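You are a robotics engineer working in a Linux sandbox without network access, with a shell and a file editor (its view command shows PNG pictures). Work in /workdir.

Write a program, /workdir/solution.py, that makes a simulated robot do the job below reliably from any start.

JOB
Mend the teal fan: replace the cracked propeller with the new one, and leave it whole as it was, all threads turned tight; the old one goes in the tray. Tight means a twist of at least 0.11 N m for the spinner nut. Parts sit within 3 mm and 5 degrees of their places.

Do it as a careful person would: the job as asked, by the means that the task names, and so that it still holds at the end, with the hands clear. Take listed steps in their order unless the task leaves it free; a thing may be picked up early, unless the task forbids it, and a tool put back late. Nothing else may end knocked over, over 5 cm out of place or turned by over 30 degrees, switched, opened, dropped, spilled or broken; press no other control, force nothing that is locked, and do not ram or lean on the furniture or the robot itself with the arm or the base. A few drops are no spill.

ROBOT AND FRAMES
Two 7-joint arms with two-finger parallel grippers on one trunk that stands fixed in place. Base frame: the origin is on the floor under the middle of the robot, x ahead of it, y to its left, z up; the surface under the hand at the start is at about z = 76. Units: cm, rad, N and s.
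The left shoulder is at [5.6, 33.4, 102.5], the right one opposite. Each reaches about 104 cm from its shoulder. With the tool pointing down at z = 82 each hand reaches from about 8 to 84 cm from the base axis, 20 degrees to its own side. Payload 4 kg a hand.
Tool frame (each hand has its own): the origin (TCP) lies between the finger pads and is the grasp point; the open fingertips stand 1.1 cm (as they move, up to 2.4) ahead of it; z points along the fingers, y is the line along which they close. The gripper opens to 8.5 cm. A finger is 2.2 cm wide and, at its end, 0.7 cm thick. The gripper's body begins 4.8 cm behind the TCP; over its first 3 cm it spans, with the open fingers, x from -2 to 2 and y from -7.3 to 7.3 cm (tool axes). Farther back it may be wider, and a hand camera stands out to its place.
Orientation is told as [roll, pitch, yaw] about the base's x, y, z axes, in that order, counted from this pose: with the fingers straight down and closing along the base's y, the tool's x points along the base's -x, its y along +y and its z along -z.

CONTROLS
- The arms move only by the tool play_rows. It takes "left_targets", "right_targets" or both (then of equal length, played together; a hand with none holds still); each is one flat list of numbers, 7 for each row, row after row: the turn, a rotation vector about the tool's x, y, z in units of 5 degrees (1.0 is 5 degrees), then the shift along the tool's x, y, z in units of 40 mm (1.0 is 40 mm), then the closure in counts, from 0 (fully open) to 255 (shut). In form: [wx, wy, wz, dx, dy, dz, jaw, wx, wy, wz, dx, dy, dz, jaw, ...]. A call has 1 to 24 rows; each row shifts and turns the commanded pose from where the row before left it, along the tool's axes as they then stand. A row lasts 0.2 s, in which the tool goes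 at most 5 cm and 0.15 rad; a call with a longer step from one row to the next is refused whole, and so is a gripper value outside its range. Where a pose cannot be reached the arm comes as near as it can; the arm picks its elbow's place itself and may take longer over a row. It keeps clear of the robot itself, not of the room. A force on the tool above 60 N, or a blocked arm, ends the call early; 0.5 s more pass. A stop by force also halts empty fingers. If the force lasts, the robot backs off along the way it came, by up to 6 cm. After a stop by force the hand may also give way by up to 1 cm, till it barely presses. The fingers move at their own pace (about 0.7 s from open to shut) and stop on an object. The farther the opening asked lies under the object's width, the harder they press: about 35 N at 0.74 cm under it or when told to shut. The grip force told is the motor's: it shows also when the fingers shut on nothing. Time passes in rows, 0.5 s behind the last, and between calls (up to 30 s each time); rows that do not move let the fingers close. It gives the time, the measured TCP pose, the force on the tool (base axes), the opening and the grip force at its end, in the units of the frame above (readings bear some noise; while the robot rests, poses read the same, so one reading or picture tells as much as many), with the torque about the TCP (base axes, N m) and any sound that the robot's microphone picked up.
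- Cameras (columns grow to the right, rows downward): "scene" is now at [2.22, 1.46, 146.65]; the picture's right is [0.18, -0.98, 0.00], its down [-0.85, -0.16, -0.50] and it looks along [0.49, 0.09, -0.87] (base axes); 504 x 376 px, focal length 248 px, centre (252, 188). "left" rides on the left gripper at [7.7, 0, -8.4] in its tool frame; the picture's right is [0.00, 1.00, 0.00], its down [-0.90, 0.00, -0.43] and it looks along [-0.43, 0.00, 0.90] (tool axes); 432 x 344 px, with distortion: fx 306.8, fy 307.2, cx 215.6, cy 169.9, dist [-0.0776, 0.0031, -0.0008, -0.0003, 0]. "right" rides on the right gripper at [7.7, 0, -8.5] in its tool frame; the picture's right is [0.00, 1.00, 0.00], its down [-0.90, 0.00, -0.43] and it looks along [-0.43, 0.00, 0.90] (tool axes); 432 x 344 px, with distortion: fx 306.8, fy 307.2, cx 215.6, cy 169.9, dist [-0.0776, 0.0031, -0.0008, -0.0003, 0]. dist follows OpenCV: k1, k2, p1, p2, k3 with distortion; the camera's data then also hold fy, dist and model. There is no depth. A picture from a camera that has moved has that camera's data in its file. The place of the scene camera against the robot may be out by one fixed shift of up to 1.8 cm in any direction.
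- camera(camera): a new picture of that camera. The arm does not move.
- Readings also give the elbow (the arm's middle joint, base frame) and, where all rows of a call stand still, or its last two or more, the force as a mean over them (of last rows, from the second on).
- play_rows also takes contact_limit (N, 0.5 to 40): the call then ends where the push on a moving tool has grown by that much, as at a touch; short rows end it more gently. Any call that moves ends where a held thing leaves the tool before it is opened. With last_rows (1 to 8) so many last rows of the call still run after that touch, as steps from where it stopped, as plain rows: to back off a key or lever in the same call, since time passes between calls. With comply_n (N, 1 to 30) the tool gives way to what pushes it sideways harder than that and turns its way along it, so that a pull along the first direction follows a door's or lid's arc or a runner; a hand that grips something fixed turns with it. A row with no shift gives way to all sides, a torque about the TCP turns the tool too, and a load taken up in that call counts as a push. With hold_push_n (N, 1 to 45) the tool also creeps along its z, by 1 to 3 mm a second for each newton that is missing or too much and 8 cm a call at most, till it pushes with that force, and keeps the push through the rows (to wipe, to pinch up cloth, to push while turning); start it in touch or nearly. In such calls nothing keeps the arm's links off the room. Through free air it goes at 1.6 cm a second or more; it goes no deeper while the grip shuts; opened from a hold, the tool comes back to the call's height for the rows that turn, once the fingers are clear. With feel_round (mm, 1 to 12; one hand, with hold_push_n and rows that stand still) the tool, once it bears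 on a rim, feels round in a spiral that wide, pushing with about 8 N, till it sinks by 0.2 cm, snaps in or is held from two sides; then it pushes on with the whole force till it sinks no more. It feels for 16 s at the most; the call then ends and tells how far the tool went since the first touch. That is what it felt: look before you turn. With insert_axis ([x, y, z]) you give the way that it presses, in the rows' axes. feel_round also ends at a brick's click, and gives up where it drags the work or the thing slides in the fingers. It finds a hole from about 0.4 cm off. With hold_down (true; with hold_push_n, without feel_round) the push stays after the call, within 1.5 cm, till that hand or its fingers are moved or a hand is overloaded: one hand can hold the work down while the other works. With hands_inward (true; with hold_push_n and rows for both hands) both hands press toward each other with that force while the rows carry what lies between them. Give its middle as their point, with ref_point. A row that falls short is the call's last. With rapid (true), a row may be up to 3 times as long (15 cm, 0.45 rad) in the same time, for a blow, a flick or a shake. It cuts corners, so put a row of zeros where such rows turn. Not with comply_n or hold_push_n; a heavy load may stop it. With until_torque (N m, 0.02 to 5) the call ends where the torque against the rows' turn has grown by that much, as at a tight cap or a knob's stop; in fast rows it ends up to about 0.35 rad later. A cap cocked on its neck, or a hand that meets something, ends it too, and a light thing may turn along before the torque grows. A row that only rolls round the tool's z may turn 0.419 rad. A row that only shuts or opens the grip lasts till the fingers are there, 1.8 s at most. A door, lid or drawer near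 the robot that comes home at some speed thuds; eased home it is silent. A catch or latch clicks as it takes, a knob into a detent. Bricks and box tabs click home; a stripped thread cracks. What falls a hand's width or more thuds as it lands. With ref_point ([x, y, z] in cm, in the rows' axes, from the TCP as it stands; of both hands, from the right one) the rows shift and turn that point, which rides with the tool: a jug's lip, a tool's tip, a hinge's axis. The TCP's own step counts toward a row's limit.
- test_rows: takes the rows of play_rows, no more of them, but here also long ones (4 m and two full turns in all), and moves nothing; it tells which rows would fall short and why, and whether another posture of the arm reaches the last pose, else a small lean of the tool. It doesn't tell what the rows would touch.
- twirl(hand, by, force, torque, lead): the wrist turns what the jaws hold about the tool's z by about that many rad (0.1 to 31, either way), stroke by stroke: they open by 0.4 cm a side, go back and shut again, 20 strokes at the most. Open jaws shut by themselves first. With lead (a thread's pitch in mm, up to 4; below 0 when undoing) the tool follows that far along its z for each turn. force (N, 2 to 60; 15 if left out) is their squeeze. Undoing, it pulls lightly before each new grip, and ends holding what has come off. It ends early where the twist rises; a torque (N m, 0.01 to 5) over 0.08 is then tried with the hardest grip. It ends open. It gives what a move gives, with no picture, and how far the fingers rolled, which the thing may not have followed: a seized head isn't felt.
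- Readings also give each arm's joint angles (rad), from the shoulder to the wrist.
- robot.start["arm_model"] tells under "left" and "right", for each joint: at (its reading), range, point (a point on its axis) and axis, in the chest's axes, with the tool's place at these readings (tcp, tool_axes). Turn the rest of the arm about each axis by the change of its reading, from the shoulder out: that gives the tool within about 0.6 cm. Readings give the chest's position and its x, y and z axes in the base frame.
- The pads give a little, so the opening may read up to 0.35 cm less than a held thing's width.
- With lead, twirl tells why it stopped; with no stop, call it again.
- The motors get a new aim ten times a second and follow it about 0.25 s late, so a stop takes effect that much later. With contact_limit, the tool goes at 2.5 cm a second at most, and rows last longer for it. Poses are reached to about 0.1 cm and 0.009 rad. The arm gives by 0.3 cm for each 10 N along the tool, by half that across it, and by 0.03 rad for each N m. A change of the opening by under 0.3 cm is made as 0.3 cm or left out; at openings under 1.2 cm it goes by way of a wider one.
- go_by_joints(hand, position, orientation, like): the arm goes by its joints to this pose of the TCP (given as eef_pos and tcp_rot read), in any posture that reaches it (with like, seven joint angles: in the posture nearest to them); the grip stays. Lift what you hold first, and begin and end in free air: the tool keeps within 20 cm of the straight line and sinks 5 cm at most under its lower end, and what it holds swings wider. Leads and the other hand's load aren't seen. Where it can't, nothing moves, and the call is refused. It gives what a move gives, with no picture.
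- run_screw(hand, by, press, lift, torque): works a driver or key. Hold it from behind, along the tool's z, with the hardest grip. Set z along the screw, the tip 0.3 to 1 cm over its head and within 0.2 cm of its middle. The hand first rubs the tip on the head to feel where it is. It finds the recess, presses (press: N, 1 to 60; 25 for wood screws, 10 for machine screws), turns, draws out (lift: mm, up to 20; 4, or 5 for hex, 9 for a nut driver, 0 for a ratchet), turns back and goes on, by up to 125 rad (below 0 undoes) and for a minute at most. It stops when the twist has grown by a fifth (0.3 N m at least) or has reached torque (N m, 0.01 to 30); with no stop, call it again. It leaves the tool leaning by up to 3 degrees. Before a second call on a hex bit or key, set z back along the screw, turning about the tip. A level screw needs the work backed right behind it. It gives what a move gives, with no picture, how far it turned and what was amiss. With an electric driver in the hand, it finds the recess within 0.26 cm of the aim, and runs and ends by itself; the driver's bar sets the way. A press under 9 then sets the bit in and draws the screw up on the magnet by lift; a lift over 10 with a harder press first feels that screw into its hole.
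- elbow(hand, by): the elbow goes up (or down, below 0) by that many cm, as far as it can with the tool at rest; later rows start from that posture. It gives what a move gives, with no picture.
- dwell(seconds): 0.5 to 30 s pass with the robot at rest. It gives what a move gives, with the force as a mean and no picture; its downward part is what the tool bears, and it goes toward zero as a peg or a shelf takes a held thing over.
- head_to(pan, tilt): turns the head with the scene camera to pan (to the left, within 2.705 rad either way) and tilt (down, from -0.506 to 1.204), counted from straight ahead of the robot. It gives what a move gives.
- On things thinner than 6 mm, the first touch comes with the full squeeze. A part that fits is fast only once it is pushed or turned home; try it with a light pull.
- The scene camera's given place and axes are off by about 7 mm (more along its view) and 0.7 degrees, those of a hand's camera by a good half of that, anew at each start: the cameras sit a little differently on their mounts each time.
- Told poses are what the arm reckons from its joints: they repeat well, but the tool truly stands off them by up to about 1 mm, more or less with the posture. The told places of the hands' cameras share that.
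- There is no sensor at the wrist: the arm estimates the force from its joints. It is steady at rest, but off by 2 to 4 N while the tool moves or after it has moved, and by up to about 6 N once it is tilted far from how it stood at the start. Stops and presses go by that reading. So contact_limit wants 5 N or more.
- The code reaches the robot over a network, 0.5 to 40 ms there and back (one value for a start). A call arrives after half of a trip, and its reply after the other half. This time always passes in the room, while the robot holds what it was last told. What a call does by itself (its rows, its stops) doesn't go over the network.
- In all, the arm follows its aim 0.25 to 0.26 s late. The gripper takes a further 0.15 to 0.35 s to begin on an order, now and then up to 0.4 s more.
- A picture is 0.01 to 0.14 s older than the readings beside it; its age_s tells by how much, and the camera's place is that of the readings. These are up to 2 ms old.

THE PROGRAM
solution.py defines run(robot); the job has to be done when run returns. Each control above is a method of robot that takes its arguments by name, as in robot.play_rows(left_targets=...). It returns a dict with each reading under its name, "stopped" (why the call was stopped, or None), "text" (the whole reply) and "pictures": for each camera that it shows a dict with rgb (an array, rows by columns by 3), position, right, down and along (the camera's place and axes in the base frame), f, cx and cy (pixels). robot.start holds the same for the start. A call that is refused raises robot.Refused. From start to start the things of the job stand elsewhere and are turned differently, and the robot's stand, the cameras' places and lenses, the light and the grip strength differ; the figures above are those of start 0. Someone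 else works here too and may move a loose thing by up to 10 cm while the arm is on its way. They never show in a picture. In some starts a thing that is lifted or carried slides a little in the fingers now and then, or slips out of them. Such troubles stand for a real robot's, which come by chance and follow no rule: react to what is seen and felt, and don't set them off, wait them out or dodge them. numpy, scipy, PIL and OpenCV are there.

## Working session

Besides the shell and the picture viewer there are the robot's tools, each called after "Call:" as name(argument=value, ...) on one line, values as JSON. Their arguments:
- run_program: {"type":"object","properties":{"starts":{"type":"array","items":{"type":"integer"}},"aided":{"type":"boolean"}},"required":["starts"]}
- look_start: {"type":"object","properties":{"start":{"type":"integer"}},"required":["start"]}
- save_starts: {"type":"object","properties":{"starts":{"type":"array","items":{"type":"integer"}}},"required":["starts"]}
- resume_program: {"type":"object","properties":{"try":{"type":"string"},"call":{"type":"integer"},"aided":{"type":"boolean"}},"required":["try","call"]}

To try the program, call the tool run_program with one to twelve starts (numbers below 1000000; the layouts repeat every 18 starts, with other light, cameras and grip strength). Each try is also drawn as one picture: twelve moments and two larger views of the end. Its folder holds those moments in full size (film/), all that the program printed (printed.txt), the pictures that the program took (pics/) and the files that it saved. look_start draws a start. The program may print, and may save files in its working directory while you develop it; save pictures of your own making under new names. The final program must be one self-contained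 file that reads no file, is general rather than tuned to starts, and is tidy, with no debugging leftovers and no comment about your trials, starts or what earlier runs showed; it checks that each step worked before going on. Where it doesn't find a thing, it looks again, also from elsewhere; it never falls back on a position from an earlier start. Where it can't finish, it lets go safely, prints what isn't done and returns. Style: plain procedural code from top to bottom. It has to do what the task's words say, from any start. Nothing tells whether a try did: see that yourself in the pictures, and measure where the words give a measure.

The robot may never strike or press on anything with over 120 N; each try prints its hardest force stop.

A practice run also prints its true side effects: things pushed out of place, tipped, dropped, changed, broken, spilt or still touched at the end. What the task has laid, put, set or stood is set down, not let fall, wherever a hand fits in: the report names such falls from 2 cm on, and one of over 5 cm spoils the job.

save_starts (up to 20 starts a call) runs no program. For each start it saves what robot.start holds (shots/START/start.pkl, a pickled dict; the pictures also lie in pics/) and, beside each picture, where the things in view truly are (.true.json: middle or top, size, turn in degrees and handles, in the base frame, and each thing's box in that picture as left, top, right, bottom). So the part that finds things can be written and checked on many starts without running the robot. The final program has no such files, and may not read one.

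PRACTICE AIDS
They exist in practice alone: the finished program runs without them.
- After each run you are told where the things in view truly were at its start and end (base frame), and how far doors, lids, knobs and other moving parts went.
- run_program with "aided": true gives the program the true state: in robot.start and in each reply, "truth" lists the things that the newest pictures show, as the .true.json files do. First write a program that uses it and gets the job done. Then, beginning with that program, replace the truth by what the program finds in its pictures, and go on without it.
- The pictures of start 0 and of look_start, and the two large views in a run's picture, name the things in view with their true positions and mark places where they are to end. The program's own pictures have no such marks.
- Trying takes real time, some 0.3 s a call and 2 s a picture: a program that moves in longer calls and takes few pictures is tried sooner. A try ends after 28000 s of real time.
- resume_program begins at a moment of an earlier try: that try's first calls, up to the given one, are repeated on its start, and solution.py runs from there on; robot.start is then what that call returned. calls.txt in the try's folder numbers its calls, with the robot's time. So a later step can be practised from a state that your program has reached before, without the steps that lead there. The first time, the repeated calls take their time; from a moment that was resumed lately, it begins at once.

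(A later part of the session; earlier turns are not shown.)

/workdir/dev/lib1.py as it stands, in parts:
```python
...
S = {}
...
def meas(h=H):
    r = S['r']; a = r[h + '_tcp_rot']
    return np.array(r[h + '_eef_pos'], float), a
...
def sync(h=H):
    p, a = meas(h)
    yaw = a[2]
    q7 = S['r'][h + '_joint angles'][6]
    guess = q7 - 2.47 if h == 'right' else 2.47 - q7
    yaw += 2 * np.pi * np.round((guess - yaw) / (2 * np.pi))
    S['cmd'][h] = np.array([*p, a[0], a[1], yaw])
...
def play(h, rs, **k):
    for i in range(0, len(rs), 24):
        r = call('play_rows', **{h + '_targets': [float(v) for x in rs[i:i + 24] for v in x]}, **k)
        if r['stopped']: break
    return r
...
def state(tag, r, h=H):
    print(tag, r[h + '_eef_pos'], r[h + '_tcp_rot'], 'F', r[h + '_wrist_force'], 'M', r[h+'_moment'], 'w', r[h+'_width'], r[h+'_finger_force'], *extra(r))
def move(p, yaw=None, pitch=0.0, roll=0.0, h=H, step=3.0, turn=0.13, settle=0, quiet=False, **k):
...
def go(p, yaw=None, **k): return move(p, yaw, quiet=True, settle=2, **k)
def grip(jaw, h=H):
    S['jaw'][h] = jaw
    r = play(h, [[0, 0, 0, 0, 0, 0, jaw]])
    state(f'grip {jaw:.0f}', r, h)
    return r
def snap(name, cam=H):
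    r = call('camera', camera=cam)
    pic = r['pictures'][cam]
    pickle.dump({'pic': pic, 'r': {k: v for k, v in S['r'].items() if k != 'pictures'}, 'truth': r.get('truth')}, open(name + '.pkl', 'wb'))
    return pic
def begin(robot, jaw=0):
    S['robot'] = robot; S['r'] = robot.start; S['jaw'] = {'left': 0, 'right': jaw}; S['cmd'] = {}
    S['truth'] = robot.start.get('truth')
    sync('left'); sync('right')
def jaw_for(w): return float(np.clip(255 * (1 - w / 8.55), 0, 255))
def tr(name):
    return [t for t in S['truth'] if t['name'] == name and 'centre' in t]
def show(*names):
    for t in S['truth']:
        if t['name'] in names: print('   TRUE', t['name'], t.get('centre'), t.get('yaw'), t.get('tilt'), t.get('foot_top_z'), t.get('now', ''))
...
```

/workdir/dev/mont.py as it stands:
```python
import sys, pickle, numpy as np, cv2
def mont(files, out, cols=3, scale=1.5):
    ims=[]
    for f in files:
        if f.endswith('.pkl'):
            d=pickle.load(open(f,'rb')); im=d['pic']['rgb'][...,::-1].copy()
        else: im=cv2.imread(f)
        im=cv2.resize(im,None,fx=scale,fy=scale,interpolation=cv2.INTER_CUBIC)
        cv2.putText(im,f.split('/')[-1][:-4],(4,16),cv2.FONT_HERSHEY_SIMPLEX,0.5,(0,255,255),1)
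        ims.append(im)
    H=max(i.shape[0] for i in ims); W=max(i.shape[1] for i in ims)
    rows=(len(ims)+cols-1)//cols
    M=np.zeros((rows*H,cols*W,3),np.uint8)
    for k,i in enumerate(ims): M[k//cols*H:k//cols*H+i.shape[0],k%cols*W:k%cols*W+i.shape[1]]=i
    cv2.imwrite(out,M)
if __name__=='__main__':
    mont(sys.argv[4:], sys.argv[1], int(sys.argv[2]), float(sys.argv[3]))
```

View /workdir/v/a.png

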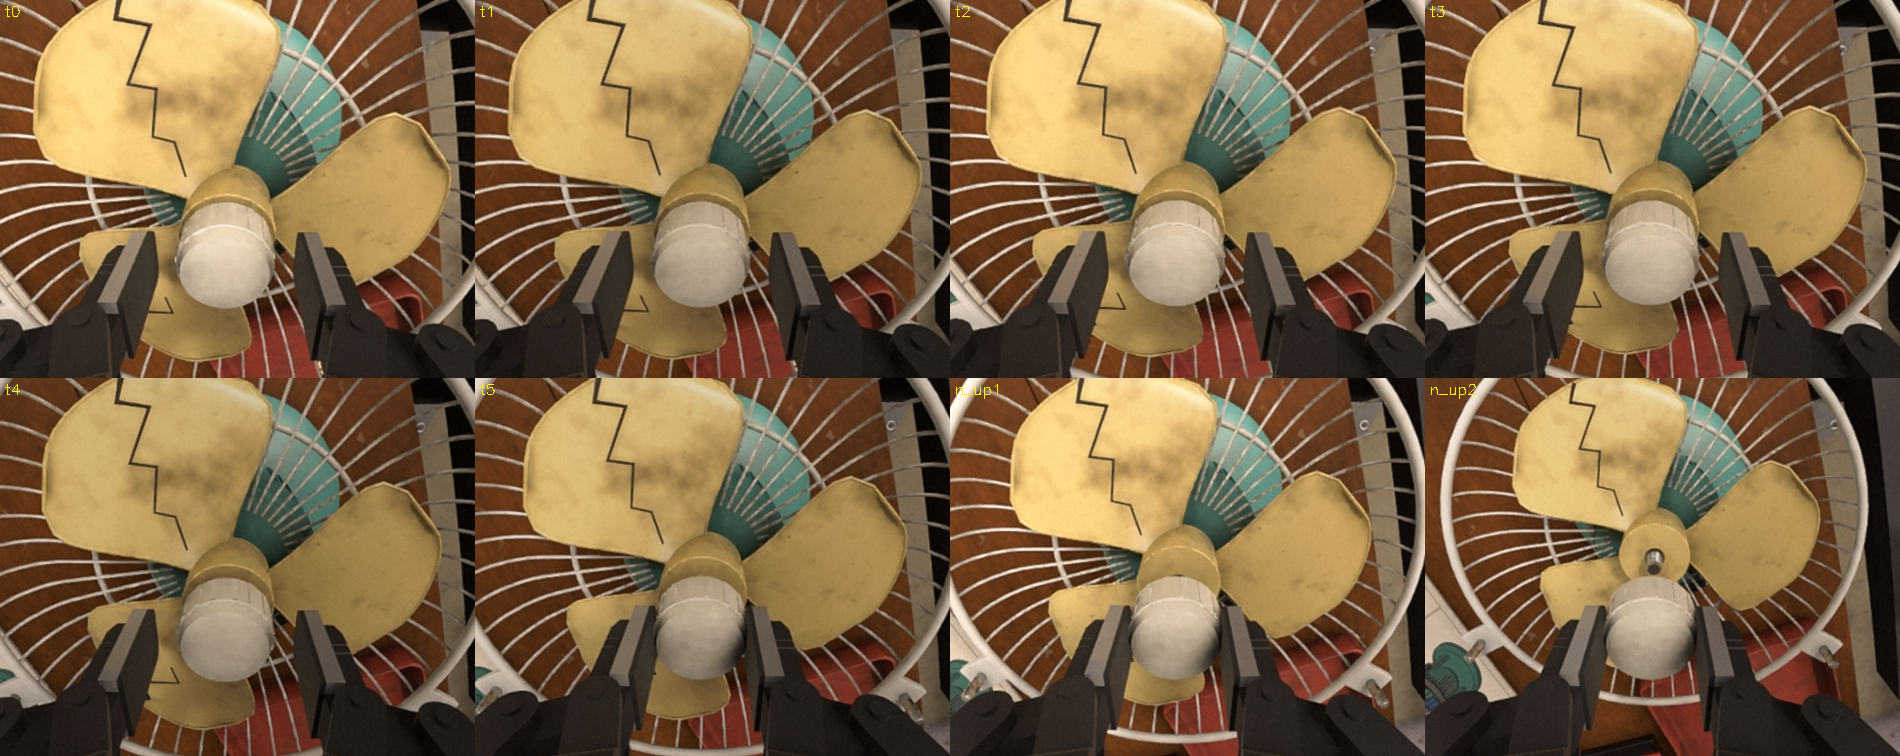

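```bash
cd /workdir; cat > dev/e7.py <<'EOF'
def spin(d, jaw):
    n = int(np.ceil(abs(d) / 0.41))
    return [[0, 0, -np.degrees(d / n) / 5, 0, 0, 0, jaw]] * n
def run(robot):
    begin(robot, 255)
    c = np.array([38.80, 3.66])
    op = jaw_for(4.6)
    grip(op)
    go([*c, 95.2], -4.9)
    z = 95.2
    for i in range(8):
        r = play(H, [[0] * 6 + [255]] + spin(4.7, 255) + [[0] * 6 + [255]])
        state('turn', r); print('    ', r['right_joint angles'], r['t'])
        S['cmd'][H][5] += 4.7
        if i < 7:
            r = play(H, [[0] * 6 + [op]] + [[0, 0, 0, 0, 0, -0.094 / 4, op]] + spin(-4.7, op)+ [[0] * 6 + [op]])
            S['cmd'][H][5] -= 4.7; S['cmd'][H][2] += 0.094
            state('back', r); print('    ', r['right_joint angles'], r['t'])
    S['jaw'][H] = 255
    p = S['cmd'][H][:3].copy()
    move(p + [0, 0, 1], step=0.2, contact_limit=6); snap('n_up1'); show('spinner nut', 'cracked propeller', 'teal fan')
    go(p + [0, 0, 6]); 
    s = [56, -30]
    go([*s, 102], -3.14)
    go([*s, 80])
    move([*s, 78.0], step=0.2, contact_limit=6); show('spinner nut')
    grip(op + -20)
    go([*s, 83]); snap('n_down'); show('spinner nut')
    go([*s, 102])
    go([*c, 101], -2.0); snap('p_pre')
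    go([*c, 96], -2.0); snap('p_pre2')
    grip(jaw_for(4.8))
    for yaw in (-2.0, -2.26, -2.52, -2.78, -3.04):
        go([*c, 95], yaw)
        move([*c, 91.5], step=0.2, contact_limit=5)
        snap(f'p_touch{-yaw}')
        go([*c, 95])
EOF
cat dev/lib1.py dev/e7.py > solution.py
```

```text
(no output)
```

Call:
resume_program(try="007_start0", call=104, aided=true)

```text
start 0: the program ran to its end; ended at 289 s after 54 calls; force stops 0; side effects: none; picture: runs/009_start0/film.png
truly, at the start (base frame, cm): teal fan middle [39.8, 3.8, 84.8], turned -83.0 degrees; new propeller middle [42.9, -23.9, 77.5], turned 28.0 degrees; wire dome middle [39.8, 3.8, 94.5], turned -83.0 degrees; push-on clip middle [51.4, 5.3, 93.3], turned -83.0 degrees; push-on clip middle [31.1, 13.8, 93.3], turned -83.0 degrees; push-on clip middle [34.0, -8.1, 93.3], turned -83.0 degrees; cracked propeller middle [39.0, 2.7, 90.7], turned -83.0 degrees; tray top [37.8, 34.9, 76.4], turned -88.0 degrees; tray middle [37.8, 34.9, 77.7], turned -88.0 degrees; test block lid middle [57.2, 40.0, 79.0], turned to -0.0 degrees (shut 0.0, open 100.0); quick-connect test block middle [58.0, 40.0, 78.1], turned -90.0 degrees
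truly, at the end (base frame, cm): teal fan middle [39.8, 4.0, 84.8], turned -79.0 degrees; new propeller middle [42.9, -23.9, 77.5], turned 28.0 degrees; wire dome middle [41.1, -52.0, 78.7], turned -83.0 degrees; spinner nut middle [56.2, -29.7, 77.1], turned 135.0 degrees; push-on clip middle [27.1, -16.0, 76.9], turned -64.0 degrees; push-on clip middle [55.9, -23.0, 76.9], turned 150.0 degrees; push-on clip middle [56.0, -15.9, 76.9], turned -148.0 degrees; cracked propeller middle [39.1, 2.9, 90.7], turned -79.0 degrees; tray top [37.8, 34.9, 76.4], turned -88.0 degrees; tray middle [37.8, 34.9, 77.7], turned -88.0 degrees; teal fan leaflet middle [76.0, 12.0, 89.3], turned -90.0 degrees; test block lid middle [57.2, 40.0, 79.0], turned to -0.0 degrees (shut 0.0, open 100.0)
truly, parts that move: test block lid turns from 0 (shut) to 100 (open) degrees: -0 at the start, -0 to -0 on the way, -0 at the end; fan head turns from 0 (shut) to 35 (open) degrees: 0.1 at the start, 0.1 to 0.1 on the way, 0.1 at the end; fan rotor turns from 0 (shut) to 360 (open) degrees: -0 at the start, -0 to -0 on the way, -0 at the end
.13, 0.08, -0.1] w 3.28 23.5
   TRUE teal fan [39.8, 4.0, 84.8] -79.0 0 [76.0, 93.6] 
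   TRUE spinner nut [38.6, 3.9, 94.9] -58.0 1 [93.8, 96.1] 
   TRUE cracked propeller [39.1, 2.9, 90.7] -79.0 0 [89.2, 92.2] 
move [ 56. -30. 102.] [56.05, -29.71, 102.16] [0.003, 0.007, -3.131] F [-0.7, 0.7, -0.2] M [-0.33, -0.06, -0.01] w 3.28 34.8
move [ 56. -30.  80.] [56.14, -29.72, 80.19] [0.003, 0.007, -3.131] F [-0.7, 0.4, -0.9] M [-0.22, -0.16, 0.04] w 3.28 34.5
move [ 56. -30.  78.] [56.2, -29.74, 78.66] [0.003, 0.007, -3.131] F [0.2, 1.1, 1.4] M [-0.36, 0.13, 0.09] w 3.28 35.0 stopped in row 10 (right hand): the force on the tool changed by as much as was asked; the commanded pose now lies on the row's line, as far along as the tool got
   TRUE spinner nut [56.2, -29.7, 77.2] 135.0 1 [76.0, 78.4] 
grip 98 [56.19, -29.75, 78.65] [0.003, 0.007, -3.131] F [0.3, 0.9, 0.8] M [-0.36, 0.11, 0.1] w 5.26 0.1
   TRUE spinner nut [56.2, -29.7, 77.1] 135.0 0 [76.0, 78.3] 
grip 112 [38.86, 3.66, 96.05] [-0.005, -0.004, -2.002] F [-0.4, 1.1, 0.6] M [-0.32, -0.09, 0.17] w 4.8 0.1
move [38.8   3.66 91.5 ] [38.86, 3.67, 93.06] [-0.003, -0.004, -2.002] F [-0.9, 0.4, 1.7] M [-0.28, -0.09, 0.08] w 4.8 0.1 stopped in row 14 (right hand): the force on the tool changed by as much as was asked; the commanded pose now lies on the row's line, as far along as the tool got
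move [38.8   3.66 91.5 ] [38.82, 3.66, 93.06] [-0.004, 0.005, -2.262] F [-0.2, 0.4, 0.9] M [-0.26, -0.01, 0.21] w 4.8 0.4 stopped in row 13 (right hand): the force on the tool changed by as much as was asked; the commanded pose now lies on the row's line, as far along as the tool got
move [38.8   3.66 91.5 ] [38.78, 3.64, 93.05] [0.003, 0.0, -2.519] F [0.2, -0.4, -0.9] M [-0.12, -0.01, 0.09] w 4.8 0.5 stopped in row 13 (right hand): the force on the tool changed by as much as was asked; the commanded pose now lies on the row's line, as far along as the tool got
move [38.8   3.66 91.5 ] [38.79, 3.7, 93.0] [0.004, -0.002, -2.775] F [-0.9, -0.6, 0.9] M [-0.18, -0.03, 0.16] w 4.8 0.7 stopped in row 13 (right hand): the force on the tool changed by as much as was asked; the commanded pose now lies on the row's line, as far along as the tool got
move [38.8   3.66 91.5 ] [38.82, 3.64, 93.03] [-0.007, -0.002, -3.042] F [-0.1, -0.3, 0.7] M [-0.2, 0.11, 0.06] w 4.8 0.1 stopped in row 13 (right hand): the force on the tool changed by as much as was asked; the commanded pose now lies on the row's line, as far along as the tool got
```

```bash
cd /workdir; d=$(ls -d runs/* | tail -1); echo $d; head -32 $d/printed.txt | cut -c1-200; tail -1 $d/calls.txt; cd $d; python3 ../../dev/mont.py ../../v/a.png 4 1.1 $(ls -tr *.pkl)
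```

```text
runs/009_start0
grip 118 [38.78, 3.47, 95.04] [-0.005, 0.002, -1.901] F [-0.4, 0.3, -1.1] M [-0.25, -0.02, 0.09] w 4.6 0.1
turn [39.05, 4.09, 95.48] [0.01, -0.009, -0.188] F [5.7, 4.3, -0.1] M [-0.07, -0.33, 0.05] w 3.35 34.4
     [0.197, 0.923, -1.382, 1.452, 0.915, 1.485, 1.393] 160.6
back [38.67, 3.86, 95.31] [-0.005, -0.004, 1.388] F [0.4, 0.1, 0.7] M [-0.14, -0.05, 0.12] w 4.64 0.0
     [1.559, 0.864, 1.417, 1.52, -0.855, 1.482, -1.88] 166.7
turn [38.55, 4.17, 95.44] [0.007, -0.002, -0.196] F [-1.3, 5.4, 0.3] M [-0.01, 0.1, 0.11] w 3.31 34.6
     [0.204, 0.904, -1.353, 1.456, 0.883, 1.466, 1.398] 171.9
back [38.68, 3.85, 95.4] [-0.008, 0.002, 1.389] F [-0.6, 0.1, 0.0] M [-0.23, -0.13, 0.01] w 4.6 0.1
     [1.569, 0.918, 1.501, 1.515, -0.913, 1.541, -1.838] 177.7
turn [38.51, 3.68, 95.54] [0.0, -0.003, -0.187] F [-3.7, -3.5, 0.7] M [0.11, 0.17, -0.11] w 3.28 34.6
     [0.194, 0.922, -1.388, 1.461, 0.906, 1.494, 1.389] 182.6
back [38.72, 3.86, 95.46] [-0.004, -0.003, 1.384] F [-0.4, 0.0, -0.4] M [-0.18, -0.02, 0.03] w 4.6 0.1
     [1.553, 0.857, 1.41, 1.515, -0.85, 1.482, -1.888] 188.2
turn [39.18, 3.71, 95.6] [0.002, -0.014, -0.197] F [4.6, -2.0, -0.9] M [-0.31, -0.13, 0.04] w 3.28 34.8
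     [0.197, 0.904, -1.358, 1.452, 0.895, 1.48, 1.401] 193.4
back [38.7, 3.86, 95.53] [-0.009, 0.002, 1.389] F [-0.1, 0.7, 0.7] M [-0.23, 0.0, 0.04] w 4.6 0.2
     [1.564, 0.892, 1.463, 1.51, -0.881, 1.518, -1.862] 199.0
turn [39.07, 3.74, 95.73] [0.006, -0.011, -0.195] F [5.9, -3.1, 1.6] M [0.01, -0.21, 0.04] w 3.28 35.1
     [0.185, 0.977, -1.477, 1.454, 0.984, 1.557, 1.34] 203.9
back [38.74, 3.84, 95.69] [-0.007, 0.003, 1.391] F [-0.4, -0.4, 0.1] M [-0.16, 0.02, 0.05] w 4.6 0.0
     [1.559, 0.873, 1.433, 1.504, -0.857, 1.503, -1.878] 209.5
turn [38.99, 3.75, 95.88] [0.003, -0.012, -0.201] F [4.7, -0.1, 3.4] M [-0.25, -0.45, 0.02] w 3.28 34.6
     [0.19, 0.937, -1.419, 1.45, 0.937, 1.52, 1.365] 214.5
back [38.72, 3.91, 95.79] [-0.007, 0.002, 1.393] F [-1.0, -0.5, -1.2] M [-0.1, -0.05, 0.1] w 4.6 0.1
     [1.562, 0.888, 1.464, 1.504, -0.88, 1.524, -1.861] 220.0
turn [39.0, 3.75, 95.92] [0.007, -0.01, -0.199] F [3.7, -1.7, 2.9] M [0.13, -0.22, 0.04] w 3.28 34.7
     [0.185, 0.974, -1.478, 1.452, 0.981, 1.559, 1.337] 225.1
back [38.7, 3.87, 95.87] [-0.007, 0.002, 1.391] F [0.1, -0.3, 0.1] M [-0.18, -0.01, 0.03] w 4.6 0.0
     [1.559, 0.871, 1.438, 1.503, -0.859, 1.508, -1.878] 230.7
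turn [39.0, 3.77, 96.01] [0.004, -0.01, -0.199] F [5.7, 0.1, 2.8] M [-0.39, -0.02, 0.0] w 3.28 35.0
     [0.192, 0.935, -1.419, 1.447, 0.932, 1.524, 1.37] 235.9
move [38.8   3.66 96.86] [38.68, 3.86, 96.83] [0.0, 0.0, -0.196] F [0.3, -0.2, -1.5] M [-0.13, 0.08, -0.1] w 3.28 23.5
158 289.4 s play_rows
```

View /workdir/v/a.png

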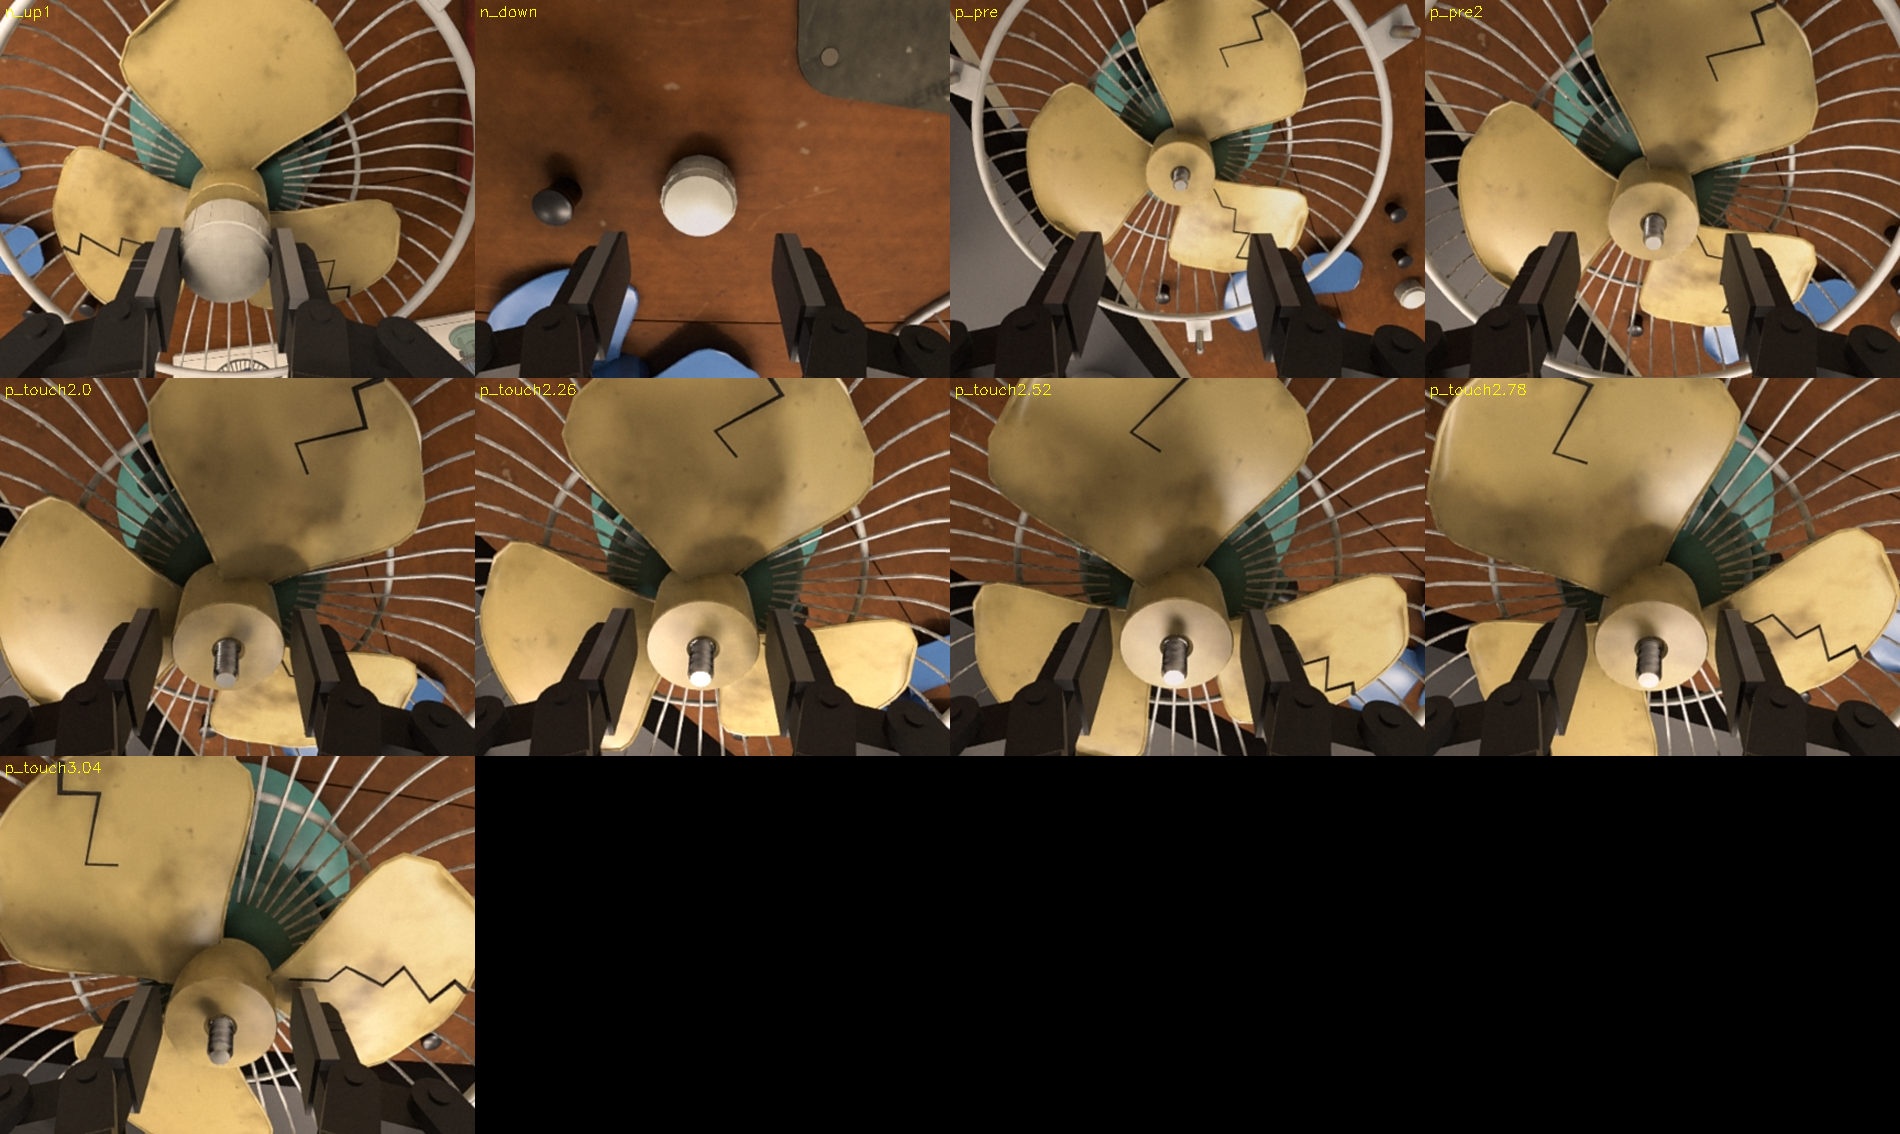

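```bash
cd /workdir; cat >> dev/lib1.py <<'EOF'
def spin(d, jaw, per=0.2):
    n = int(np.ceil(abs(d) / per))
    return [[0, 0, -np.degrees(d / n) / 5, 0, 0, 0, jaw]] * n
def axis():
    f = tr('teal fan')[0]; a = np.radians(f['yaw'] + 90)
    return np.array(f['centre'][:2]) - 0.97 * np.array([np.cos(a), np.sin(a)]), a
def hub(name):
    f = tr(name)[0]; a = np.radians(f['yaw'])
    return np.array(f['centre'][:2]) - np.array([[np.cos(a), -np.sin(a)], [np.sin(a), np.cos(a)]]) @ [0.97, 0.05]
def resync(n=3):
    p = S['cmd'][H].copy(); e = []
    for d in (1, 0, 1, 0)[:n + 1]:
        go(p[:3] + [0, 0, d]); e.append(meas()[0] - S['cmd'][H][:3])
    S['cmd'][H][:3] += np.mean(e, 0)
EOF
cat > dev/e8.py <<'EOF'
def run(robot):
    begin(robot, jaw_for(4.8)); resync()
    c, a = axis(); print(c, hub('cracked propeller'))
    go([*c, 93.45], -2.4)
    grip(255); snap('p_grip')
    move([*c, 94.5], step=0.2, contact_limit=10)
    go([*c, 100], step=1); snap('p_up'); show('cracked propeller')
    go([*c, 103])
    t = np.array([37.8, 34.9])
    go([*t, 103], -1.0); snap('p_over'); show('cracked propeller')
    go([*t, 82])
    move([*t, 79.5], step=0.2, contact_limit=6); show('cracked propeller')
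    grip(jaw_for(5.2))
    go([*t, 90]); snap('p_down'); show('cracked propeller')
    go([*t, 103]); snap('p_down2')
    go([*c, 103], -1.0); snap('s_a')
    go([*c, 98], -2.0); snap('s_b')
    go([*c, 98], -3.5); snap('s_c')
    go([*c, 103], -2.4); resync()
    snap('s_d')
    go([42, -24, 103]); snap('np_far')
    q = hub('new propeller'); print(q)
    go([*q, 84]); snap('np_pre')
    go([*q, 80.25]); snap('np_at')
    grip(255); snap('np_grip')
    go([*q, 103]); snap('np_up'); show('new propeller'); print(hub('new propeller'))
    go([*c, 103]); go([*c, 99]); snap('np_over'); show('new propeller'); print(hub('new propeller'), c)
EOF
cat dev/lib1.py dev/e8.py > solution.py
```

```text
(no output)
```

Call:
resume_program(try="009_start0", call=158, aided=true)

```text
start 0: the program crashed; ended at 305 s after 12 calls; force stops 0; side effects: sf cracked is still touched; picture: runs/010_start0/film.png
truly, at the start (base frame, cm): teal fan middle [39.8, 3.8, 84.8], turned -83.0 degrees; new propeller middle [42.9, -23.9, 77.5], turned 28.0 degrees; wire dome middle [39.8, 3.8, 94.5], turned -83.0 degrees; push-on clip middle [51.4, 5.3, 93.3], turned -83.0 degrees; push-on clip middle [31.1, 13.8, 93.3], turned -83.0 degrees; push-on clip middle [34.0, -8.1, 93.3], turned -83.0 degrees; cracked propeller middle [39.0, 2.7, 90.7], turned -83.0 degrees; tray top [37.8, 34.9, 76.4], turned -88.0 degrees; tray middle [37.8, 34.9, 77.7], turned -88.0 degrees; test block lid middle [57.2, 40.0, 79.0], turned to -0.0 degrees (shut 0.0, open 100.0); quick-connect test block middle [58.0, 40.0, 78.1], turned -90.0 degrees
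truly, at the end (base frame, cm): teal fan middle [39.8, 4.0, 84.8], turned -79.0 degrees; new propeller middle [42.9, -23.9, 77.5], turned 28.0 degrees; wire dome middle [41.1, -52.0, 78.7], turned -83.0 degrees; spinner nut middle [56.2, -29.7, 77.1], turned 135.0 degrees; push-on clip middle [27.1, -16.0, 76.9], turned -64.0 degrees; cracked propeller middle [38.9, 24.9, 100.1], turned -25.0 degrees; tray top [37.8, 34.9, 76.4], turned -88.0 degrees; tray middle [37.8, 34.9, 77.7], turned -88.0 degrees; test block lid middle [57.2, 40.0, 79.0], turned to -0.0 degrees (shut 0.0, open 100.0); quick-connect test block middle [58.0, 40.0, 78.1], turned -90.0 degrees; teal fan leaflet middle [76.0, 12.0, 89.3], turned -90.0 degrees
truly, parts that move: test block lid turns from 0 (shut) to 100 (open) degrees: -0 at the start, -0 to -0 on the way, -0 at the end; fan head turns from 0 (shut) to 35 (open) degrees: 0.1 at the start, 0.1 to 0.1 on the way, 0.1 at the end; fan rotor turns from 0 (shut) to 360 (open) degrees: -0 at the start, -0 to -0 on the way, -0 at the end
[38.84782163  3.81491527] [38.88232088  3.84658111]
grip 255 [38.92, 3.77, 93.5] [0.0, 0.0, -2.407] F [1.5, -2.6, -0.4] M [-0.21, 0.14, 0.13] w 3.78 34.6
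move [38.85  3.81 94.5 ] [38.95, 3.77, 94.41] [-0.002, 0.0, -2.407] F [0.5, -3.1, -3.2] M [-0.28, -0.04, -0.09] w 3.78 34.6
   TRUE cracked propeller [39.0, 3.0, 97.2] -80.0 0 [95.7, 98.7] 
move [ 37.8  34.9 103. ] [38.1, 25.21, 102.93] [-0.002, 0.002, -1.44] F [-0.5, 0.0, -0.7] M [-0.08, -0.12, 0.06] w 3.78 34.6 right hand out of reach, approached as far as the arm can: row 8 (row 8: joint 4 at its end (1 is at the shoulder); short by 1.3 cm and 0.052 rad)
Traceback (most recent call last):
  File "solution.py", line 98, in run
    go([*t, 103], -1.0); snap('p_over'); show('cracked propeller')
    ~~^^^^^^^^^^^^^^^^^
  File "solution.py", line 51, in go
    def go(p, yaw=None, **k): return move(p, yaw, quiet=True, settle=2, **k)
                                     ~~~~^^^^^^^^^^^^^^^^^^^^^^^^^^^^^^^^^^^
  File "solution.py", line 49, in move
    if (r['stopped'] and 'contact_limit' not in k) or (err > 1.5 and not r['stopped'] and 'hold_push_n' not in k): raise RuntimeError('blocked')
                                                                                                                   ^^^^^^^^^^^^^^^^^^^^^^^^^^^^^
RuntimeError: blocked
```

```bash
cd /workdir; d=$(ls -d runs/* | tail -1); echo $d; tail -1 $d/calls.txt; cd $d; python3 ../../dev/mont.py ../../v/a.png 5 0.9 $(ls -tr *.pkl)
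```

```text
runs/010_start0
170 305.1 s play_rows
```

View /workdir/v/a.png

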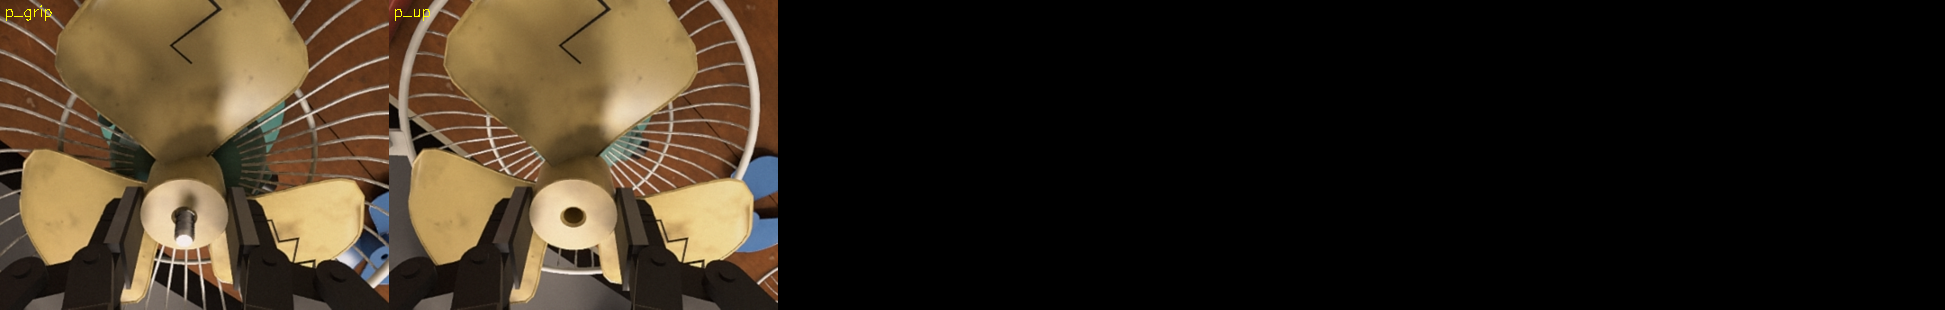

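```bash
cd /workdir; cat > dev/e8.py <<'EOF'
def run(robot):
    begin(robot, jaw_for(4.8)); resync()
    c, a = axis(); print(c, hub('cracked propeller'))
    go([*c, 103]); go([42, -24, 103]); snap('np_far')
    L = 'left'
    grip(jaw_for(5.2), L)
    go([*c, 104], 1.5, h=L); snap('l_far', L)
    go([*c, 97], h=L); snap('l_pre', L)
    go([*c, 93.45], h=L)
    grip(255, L); snap('p_grip', L)
    move([*c, 94.5], step=0.2, contact_limit=10, h=L)
    go([*c, 100], step=1, h=L); snap('p_up', L); show('cracked propeller')
    t = np.array([37.8, 34.9])
    go([*t, 100], h=L); snap('p_over', L); show('cracked propeller')
    go([*t, 82], h=L)
    move([*t, 79.5], step=0.2, contact_limit=6, h=L); show('cracked propeller')
    grip(jaw_for(5.2), L)
    go([*t, 90], h=L); snap('p_down', L); show('cracked propeller')
    go([*t, 106], h=L); snap('p_down2', L)
    go([30, 45, 110], h=L)
    go([*c, 103], -1.0); snap('s_a')
    go([*c, 98], -2.0); snap('s_b')
    go([*c, 98], -3.5); snap('s_c')
    go([*c, 103], -2.4)
    snap('s_d')
    go([42, -24, 103])
    q = hub('new propeller'); print(q)
    go([*q, 84]); snap('np_pre')
    go([*q, 80.25]); snap('np_at')
    grip(255); snap('np_grip')
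    go([*q, 103]); snap('np_up'); show('new propeller'); print(hub('new propeller'))
    go([*c, 103]); go([*c, 99]); snap('np_over'); show('new propeller'); print(hub('new propeller'), c)
    c, a = axis()
    d = hub('new propeller') - meas()[0][:2]
    for off in ([0, 0], [0.1, 0], [0.2, 0], [0.3, 0], [0, -0.15], [0, -0.25], [-0.2, 0]):
        p = c - d + off
        go([*p, 99])
        print('OFFSET', off)
        move([*p, 96.5], step=0.15, contact_limit=7); 
        go([*p, 99], step=1); snap(f'np_t{off[0]}_{off[1]}'); show('new propeller', 'teal fan')
    resync()
    p = c - d + [0.3, 0]
    go([*p, 98.5])
    r = play(H, [[0] * 6 + [255]] * 2, hold_push_n=8, feel_round=4); state('feel', r)
    snap('np_feel'); show('new propeller', 'teal fan')
    sync()
    move([*meas()[0][:2], 92.8], step=0.3, contact_limit=8)
    snap('np_home'); show('new propeller', 'teal fan')
    grip(jaw_for(5.2))
    go([*c, 101]); snap('np_done'); show('new propeller', 'teal fan')
    resync()
    n = np.array(tr('spinner nut')[0]['centre'][:2])
    go([*n, 101], -0.6); go([*n, 83]); snap('n_pre')
    go([*n, 78.9]); grip(255); snap('n_grip')
    go([*n, 101]); go([*c, 101]); go([*c, 97.5]); snap('n_over'); show('spinner nut')
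EOF
cat dev/lib1.py dev/e8.py > solution.py
```

```text
(no output)
```

Call:
resume_program(try="009_start0", call=158, aided=true)

```text
start 0: the program ran to its end; ended at 434 s after 102 calls; force stops 0; side effects: sf spinner is still touched; picture: runs/011_start0/film.png
truly, at the start (base frame, cm): teal fan middle [39.8, 3.8, 84.8], turned -83.0 degrees; new propeller middle [42.9, -23.9, 77.5], turned 28.0 degrees; wire dome middle [39.8, 3.8, 94.5], turned -83.0 degrees; push-on clip middle [51.4, 5.3, 93.3], turned -83.0 degrees; push-on clip middle [31.1, 13.8, 93.3], turned -83.0 degrees; push-on clip middle [34.0, -8.1, 93.3], turned -83.0 degrees; cracked propeller middle [39.0, 2.7, 90.7], turned -83.0 degrees; tray top [37.8, 34.9, 76.4], turned -88.0 degrees; tray middle [37.8, 34.9, 77.7], turned -88.0 degrees; test block lid middle [57.2, 40.0, 79.0], turned to -0.0 degrees (shut 0.0, open 100.0); quick-connect test block middle [58.0, 40.0, 78.1], turned -90.0 degrees
truly, at the end (base frame, cm): teal fan middle [39.8, 4.0, 84.8], turned -79.0 degrees; new propeller middle [39.8, 4.3, 90.7], turned 28.0 degrees; wire dome middle [41.1, -52.0, 78.7], turned -83.0 degrees; spinner nut middle [38.8, 3.8, 95.7], turned 134.0 degrees; push-on clip middle [27.1, -16.0, 76.9], turned -64.0 degrees; push-on clip middle [55.9, -23.0, 76.9], turned 150.0 degrees; push-on clip middle [56.0, -15.9, 76.9], turned -148.0 degrees; cracked propeller middle [38.0, 34.0, 77.9], turned -80.0 degrees; tray top [37.8, 34.9, 76.4], turned -88.0 degrees; tray middle [37.8, 34.9, 77.7], turned -88.0 degrees; teal fan leaflet middle [76.0, 12.0, 89.3], turned -90.0 degrees; test block lid middle [57.2, 40.0, 79.0], turned to -0.0 degrees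 (shut 0.0, open 100.0); quick-connect test block middle [58.0, 40.0, 78.1], turned -90.0 degrees; new white capacitor middle [53.1, 63.7, 76.9], turned -70.0 degrees
truly, parts that move: test block lid turns from 0 (shut) to 100 (open) degrees: -0 at the start, -0 to -0 on the way, -0 at the end; fan head turns from 0 (shut) to 35 (open) degrees: 0.1 at the start, 0.1 to 0.1 on the way, 0.1 at the end; fan rotor turns from 0 (shut) to 360 (open) degrees: -0 at the start, -0 to -0 on the way, -0 at the end
4] [0.003, 0.0, -2.404] F [0.6, 0.4, 1.4] M [-0.32, 0.12, 0.16] w 3.67 34.6 stopped in row 10 (right hand): the force on the tool changed by as much as was asked; the commanded pose now lies on the row's line, as far along as the tool got
   TRUE teal fan [39.8, 4.0, 84.8] -79.0 0 [76.0, 93.6] 
   TRUE new propeller [40.0, 4.2, 96.2] 28.0 0 [94.6, 97.8] 
OFFSET [0, -0.15]
move [38.92  3.65 96.5 ] [38.98, 3.71, 96.54] [-0.003, 0.002, -2.403] F [1.4, 2.8, 2.2] M [-0.09, -0.09, 0.11] w 3.67 34.8
   TRUE teal fan [39.8, 4.0, 84.8] -79.0 0 [76.0, 93.6] 
   TRUE new propeller [39.7, 4.1, 96.1] 28.0 0 [94.5, 97.6] 
OFFSET [0, -0.25]
move [38.92  3.55 96.5 ] [38.98, 3.71, 96.47] [-0.003, 0.002, -2.403] F [1.0, 3.4, 0.9] M [-0.08, -0.1, 0.23] w 3.67 34.5
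   TRUE teal fan [39.8, 4.0, 84.8] -79.0 0 [76.0, 93.6] 
   TRUE new propeller [39.7, 4.0, 96.0] 28.0 0 [94.4, 97.6] 
OFFSET [-0.2, 0]
move [38.72  3.8  96.5 ] [38.7, 3.8, 97.94] [-0.002, -0.005, -2.403] F [-0.3, -0.1, 1.2] M [-0.27, -0.06, 0.24] w 3.67 34.3 stopped in row 10 (right hand): the force on the tool changed by as much as was asked; the commanded pose now lies on the row's line, as far along as the tool got
   TRUE teal fan [39.8, 4.0, 84.8] -79.0 0 [76.0, 93.6] 
   TRUE new propeller [39.5, 4.3, 96.1] 28.0 0 [94.6, 97.7] 
feel [39.01, 3.79, 93.54] [-0.003, 0.003, -2.401] F [0.3, -0.9, 0.9] M [-0.13, -0.01, 0.24] w 3.67 34.3 the right tool went since the first touch: [-0.21, -0.07, -4.39] stopped in row 2 (right hand): it sank and bears again, or is held from two sides; the commanded pose is now the measured one
   TRUE teal fan [39.8, 4.0, 84.8] -79.0 0 [76.0, 93.6] 
   TRUE new propeller [39.8, 4.3, 90.7] 28.0 0 [89.2, 92.2] 
move [39.01  3.79 92.8 ] [39.0, 3.8, 93.54] [-0.003, 0.003, -2.401] F [-0.4, -0.7, 1.0] M [-0.18, -0.1, 0.17] w 3.67 34.7 stopped in row 3 (right hand): the force on the tool changed by as much as was asked; the commanded pose now lies on the row's line, as far along as the tool got
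   TRUE teal fan [39.8, 4.0, 84.8] -79.0 0 [76.0, 93.6] 
   TRUE new propeller [39.8, 4.3, 90.7] 28.0 0 [89.2, 92.2] 
grip 100 [39.0, 3.8, 93.54] [-0.003, 0.003, -2.401] F [-0.3, -0.9, 0.7] M [-0.14, -0.11, 0.16] w 5.19 0.1
   TRUE teal fan [39.8, 4.0, 84.8] -79.0 0 [76.0, 93.6] 
   TRUE new propeller [39.8, 4.3, 90.7] 28.0 0 [89.2, 92.2] 
grip 255 [56.17, -29.7, 79.03] [-0.004, 0.0, -0.602] F [0.5, -0.6, 0.2] M [-0.1, 0.09, 0.18] w 3.31 34.6
   TRUE spinner nut [38.8, 3.8, 95.7] 134.0 0 [94.5, 96.8]
```

```bash
cd /workdir; d=$(ls -d runs/* | tail -1); echo $d; cut -c1-230 $d/printed.txt | sed 's/stopped in row.*/STOP/'; tail -1 $d/calls.txt; cd $d; python3 ../../dev/mont.py ../../v/a.png 6 0.75 $(ls -tr *.pkl)
```

```text
runs/011_start0
[38.84782163  3.81491527] [38.88232088  3.84658111]
grip 100 [30.01, 50.01, 114.97] [0.0, 0.0, 0.0] F [-1.2, 0.3, 0.8] M [-0.03, -0.19, 0.03] w 5.23 0.0
grip 255 [38.93, 3.78, 93.41] [0.0, 0.0, 1.501] F [0.7, -0.9, -0.6] M [0.0, 0.09, 0.13] w 3.67 34.5
move [38.85  3.81 94.5 ] [38.93, 3.78, 94.44] [0.0, 0.0, 1.501] F [0.0, 0.5, -0.8] M [0.08, 0.01, -0.15] w 3.67 34.4
   TRUE cracked propeller [39.1, 3.0, 97.3] -80.0 0 [95.7, 98.8] 
   TRUE cracked propeller [38.0, 34.0, 97.2] -80.0 0 [95.7, 98.8] 
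move [37.8 34.9 79.5] [37.85, 34.82, 80.58] [0.0, 0.0, 1.501] F [-0.1, 2.3, 1.4] M [-0.27, 0.05, -0.04] w 3.67 34.3 STOP
   TRUE cracked propeller [38.0, 34.0, 77.9] -80.0 0 [76.4, 79.4] 
grip 100 [37.85, 34.82, 80.58] [0.0, -0.002, 1.501] F [-0.2, 1.9, 0.9] M [-0.25, 0.02, -0.04] w 5.19 0.1
   TRUE cracked propeller [38.0, 34.0, 77.9] -80.0 0 [76.4, 79.4] 
[ 42.06701441 -24.3995348 ]
grip 255 [42.03, -24.29, 80.35] [-0.004, 0.004, -2.404] F [-0.6, 0.7, 0.0] M [-0.16, -0.06, 0.11] w 3.67 34.3
   TRUE new propeller [42.8, -23.9, 100.3] 28.0 0 [98.7, 101.8] 
[ 41.96701441 -24.3995348 ]
   TRUE new propeller [39.6, 4.4, 96.4] 28.0 0 [94.9, 97.9] 
[38.76701441  3.9004652 ] [38.84782163  3.81491527]
OFFSET [0, 0]
move [38.92  3.8  96.5 ] [39.01, 3.83, 96.65] [-0.002, 0.002, -2.405] F [0.3, -2.7, 2.0] M [-0.19, 0.02, 0.11] w 3.67 34.6
   TRUE teal fan [39.8, 4.0, 84.8] -79.0 0 [76.0, 93.6] 
   TRUE new propeller [39.7, 4.3, 96.2] 28.0 0 [94.7, 97.7] 
OFFSET [0.1, 0]
move [39.02  3.8  96.5 ] [39.0, 3.83, 96.59] [-0.003, 0.004, -2.403] F [-0.7, 0.6, -0.1] M [-0.17, -0.02, 0.15] w 3.67 34.4
   TRUE teal fan [39.8, 4.0, 84.8] -79.0 0 [76.0, 93.6] 
   TRUE new propeller [39.8, 4.3, 96.2] 28.0 0 [94.7, 97.7] 
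OFFSET [0.2, 0]
move [39.12  3.8  96.5 ] [39.08, 3.8, 97.8] [-0.003, 0.002, -2.403] F [0.0, -0.3, -0.2] M [-0.23, 0.15, 0.02] w 3.67 34.5 STOP
   TRUE teal fan [39.8, 4.0, 84.8] -79.0 0 [76.0, 93.6] 
   TRUE new propeller [40.0, 4.4, 96.1] 28.0 0 [94.5, 97.6] 
OFFSET [0.3, 0]
move [39.22  3.8  96.5 ] [39.28, 3.88, 97.94] [0.003, 0.0, -2.404] F [0.6, 0.4, 1.4] M [-0.32, 0.12, 0.16] w 3.67 34.6 STOP
   TRUE teal fan [39.8, 4.0, 84.8] -79.0 0 [76.0, 93.6] 
   TRUE new propeller [40.0, 4.2, 96.2] 28.0 0 [94.6, 97.8] 
OFFSET [0, -0.15]
move [38.92  3.65 96.5 ] [38.98, 3.71, 96.54] [-0.003, 0.002, -2.403] F [1.4, 2.8, 2.2] M [-0.09, -0.09, 0.11] w 3.67 34.8
   TRUE teal fan [39.8, 4.0, 84.8] -79.0 0 [76.0, 93.6] 
   TRUE new propeller [39.7, 4.1, 96.1] 28.0 0 [94.5, 97.6] 
OFFSET [0, -0.25]
move [38.92  3.55 96.5 ] [38.98, 3.71, 96.47] [-0.003, 0.002, -2.403] F [1.0, 3.4, 0.9] M [-0.08, -0.1, 0.23] w 3.67 34.5
   TRUE teal fan [39.8, 4.0, 84.8] -79.0 0 [76.0, 93.6] 
   TRUE new propeller [39.7, 4.0, 96.0] 28.0 0 [94.4, 97.6] 
OFFSET [-0.2, 0]
move [38.72  3.8  96.5 ] [38.7, 3.8, 97.94] [-0.002, -0.005, -2.403] F [-0.3, -0.1, 1.2] M [-0.27, -0.06, 0.24] w 3.67 34.3 STOP
   TRUE teal fan [39.8, 4.0, 84.8] -79.0 0 [76.0, 93.6] 
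   TRUE new propeller [39.5, 4.3, 96.1] 28.0 0 [94.6, 97.7] 
feel [39.01, 3.79, 93.54] [-0.003, 0.003, -2.401] F [0.3, -0.9, 0.9] M [-0.13, -0.01, 0.24] w 3.67 34.3 the right tool went since the first touch: [-0.21, -0.07, -4.39] STOP
   TRUE teal fan [39.8, 4.0, 84.8] -79.0 0 [76.0, 93.6] 
   TRUE new propeller [39.8, 4.3, 90.7] 28.0 0 [89.2, 92.2] 
move [39.01  3.79 92.8 ] [39.0, 3.8, 93.54] [-0.003, 0.003, -2.401] F [-0.4, -0.7, 1.0] M [-0.18, -0.1, 0.17] w 3.67 34.7 STOP
   TRUE teal fan [39.8, 4.0, 84.8] -79.0 0 [76.0, 93.6] 
   TRUE new propeller [39.8, 4.3, 90.7] 28.0 0 [89.2, 92.2] 
grip 100 [39.0, 3.8, 93.54] [-0.003, 0.003, -2.401] F [-0.3, -0.9, 0.7] M [-0.14, -0.11, 0.16] w 5.19 0.1
   TRUE teal fan [39.8, 4.0, 84.8] -79.0 0 [76.0, 93.6] 
   TRUE new propeller [39.8, 4.3, 90.7] 28.0 0 [89.2, 92.2] 
grip 255 [56.17, -29.7, 79.03] [-0.004, 0.0, -0.602] F [0.5, -0.6, 0.2] M [-0.1, 0.09, 0.18] w 3.31 34.6
   TRUE spinner nut [38.8, 3.8, 95.7] 134.0 0 [94.5, 96.8] 
260 433.9 s camera
```

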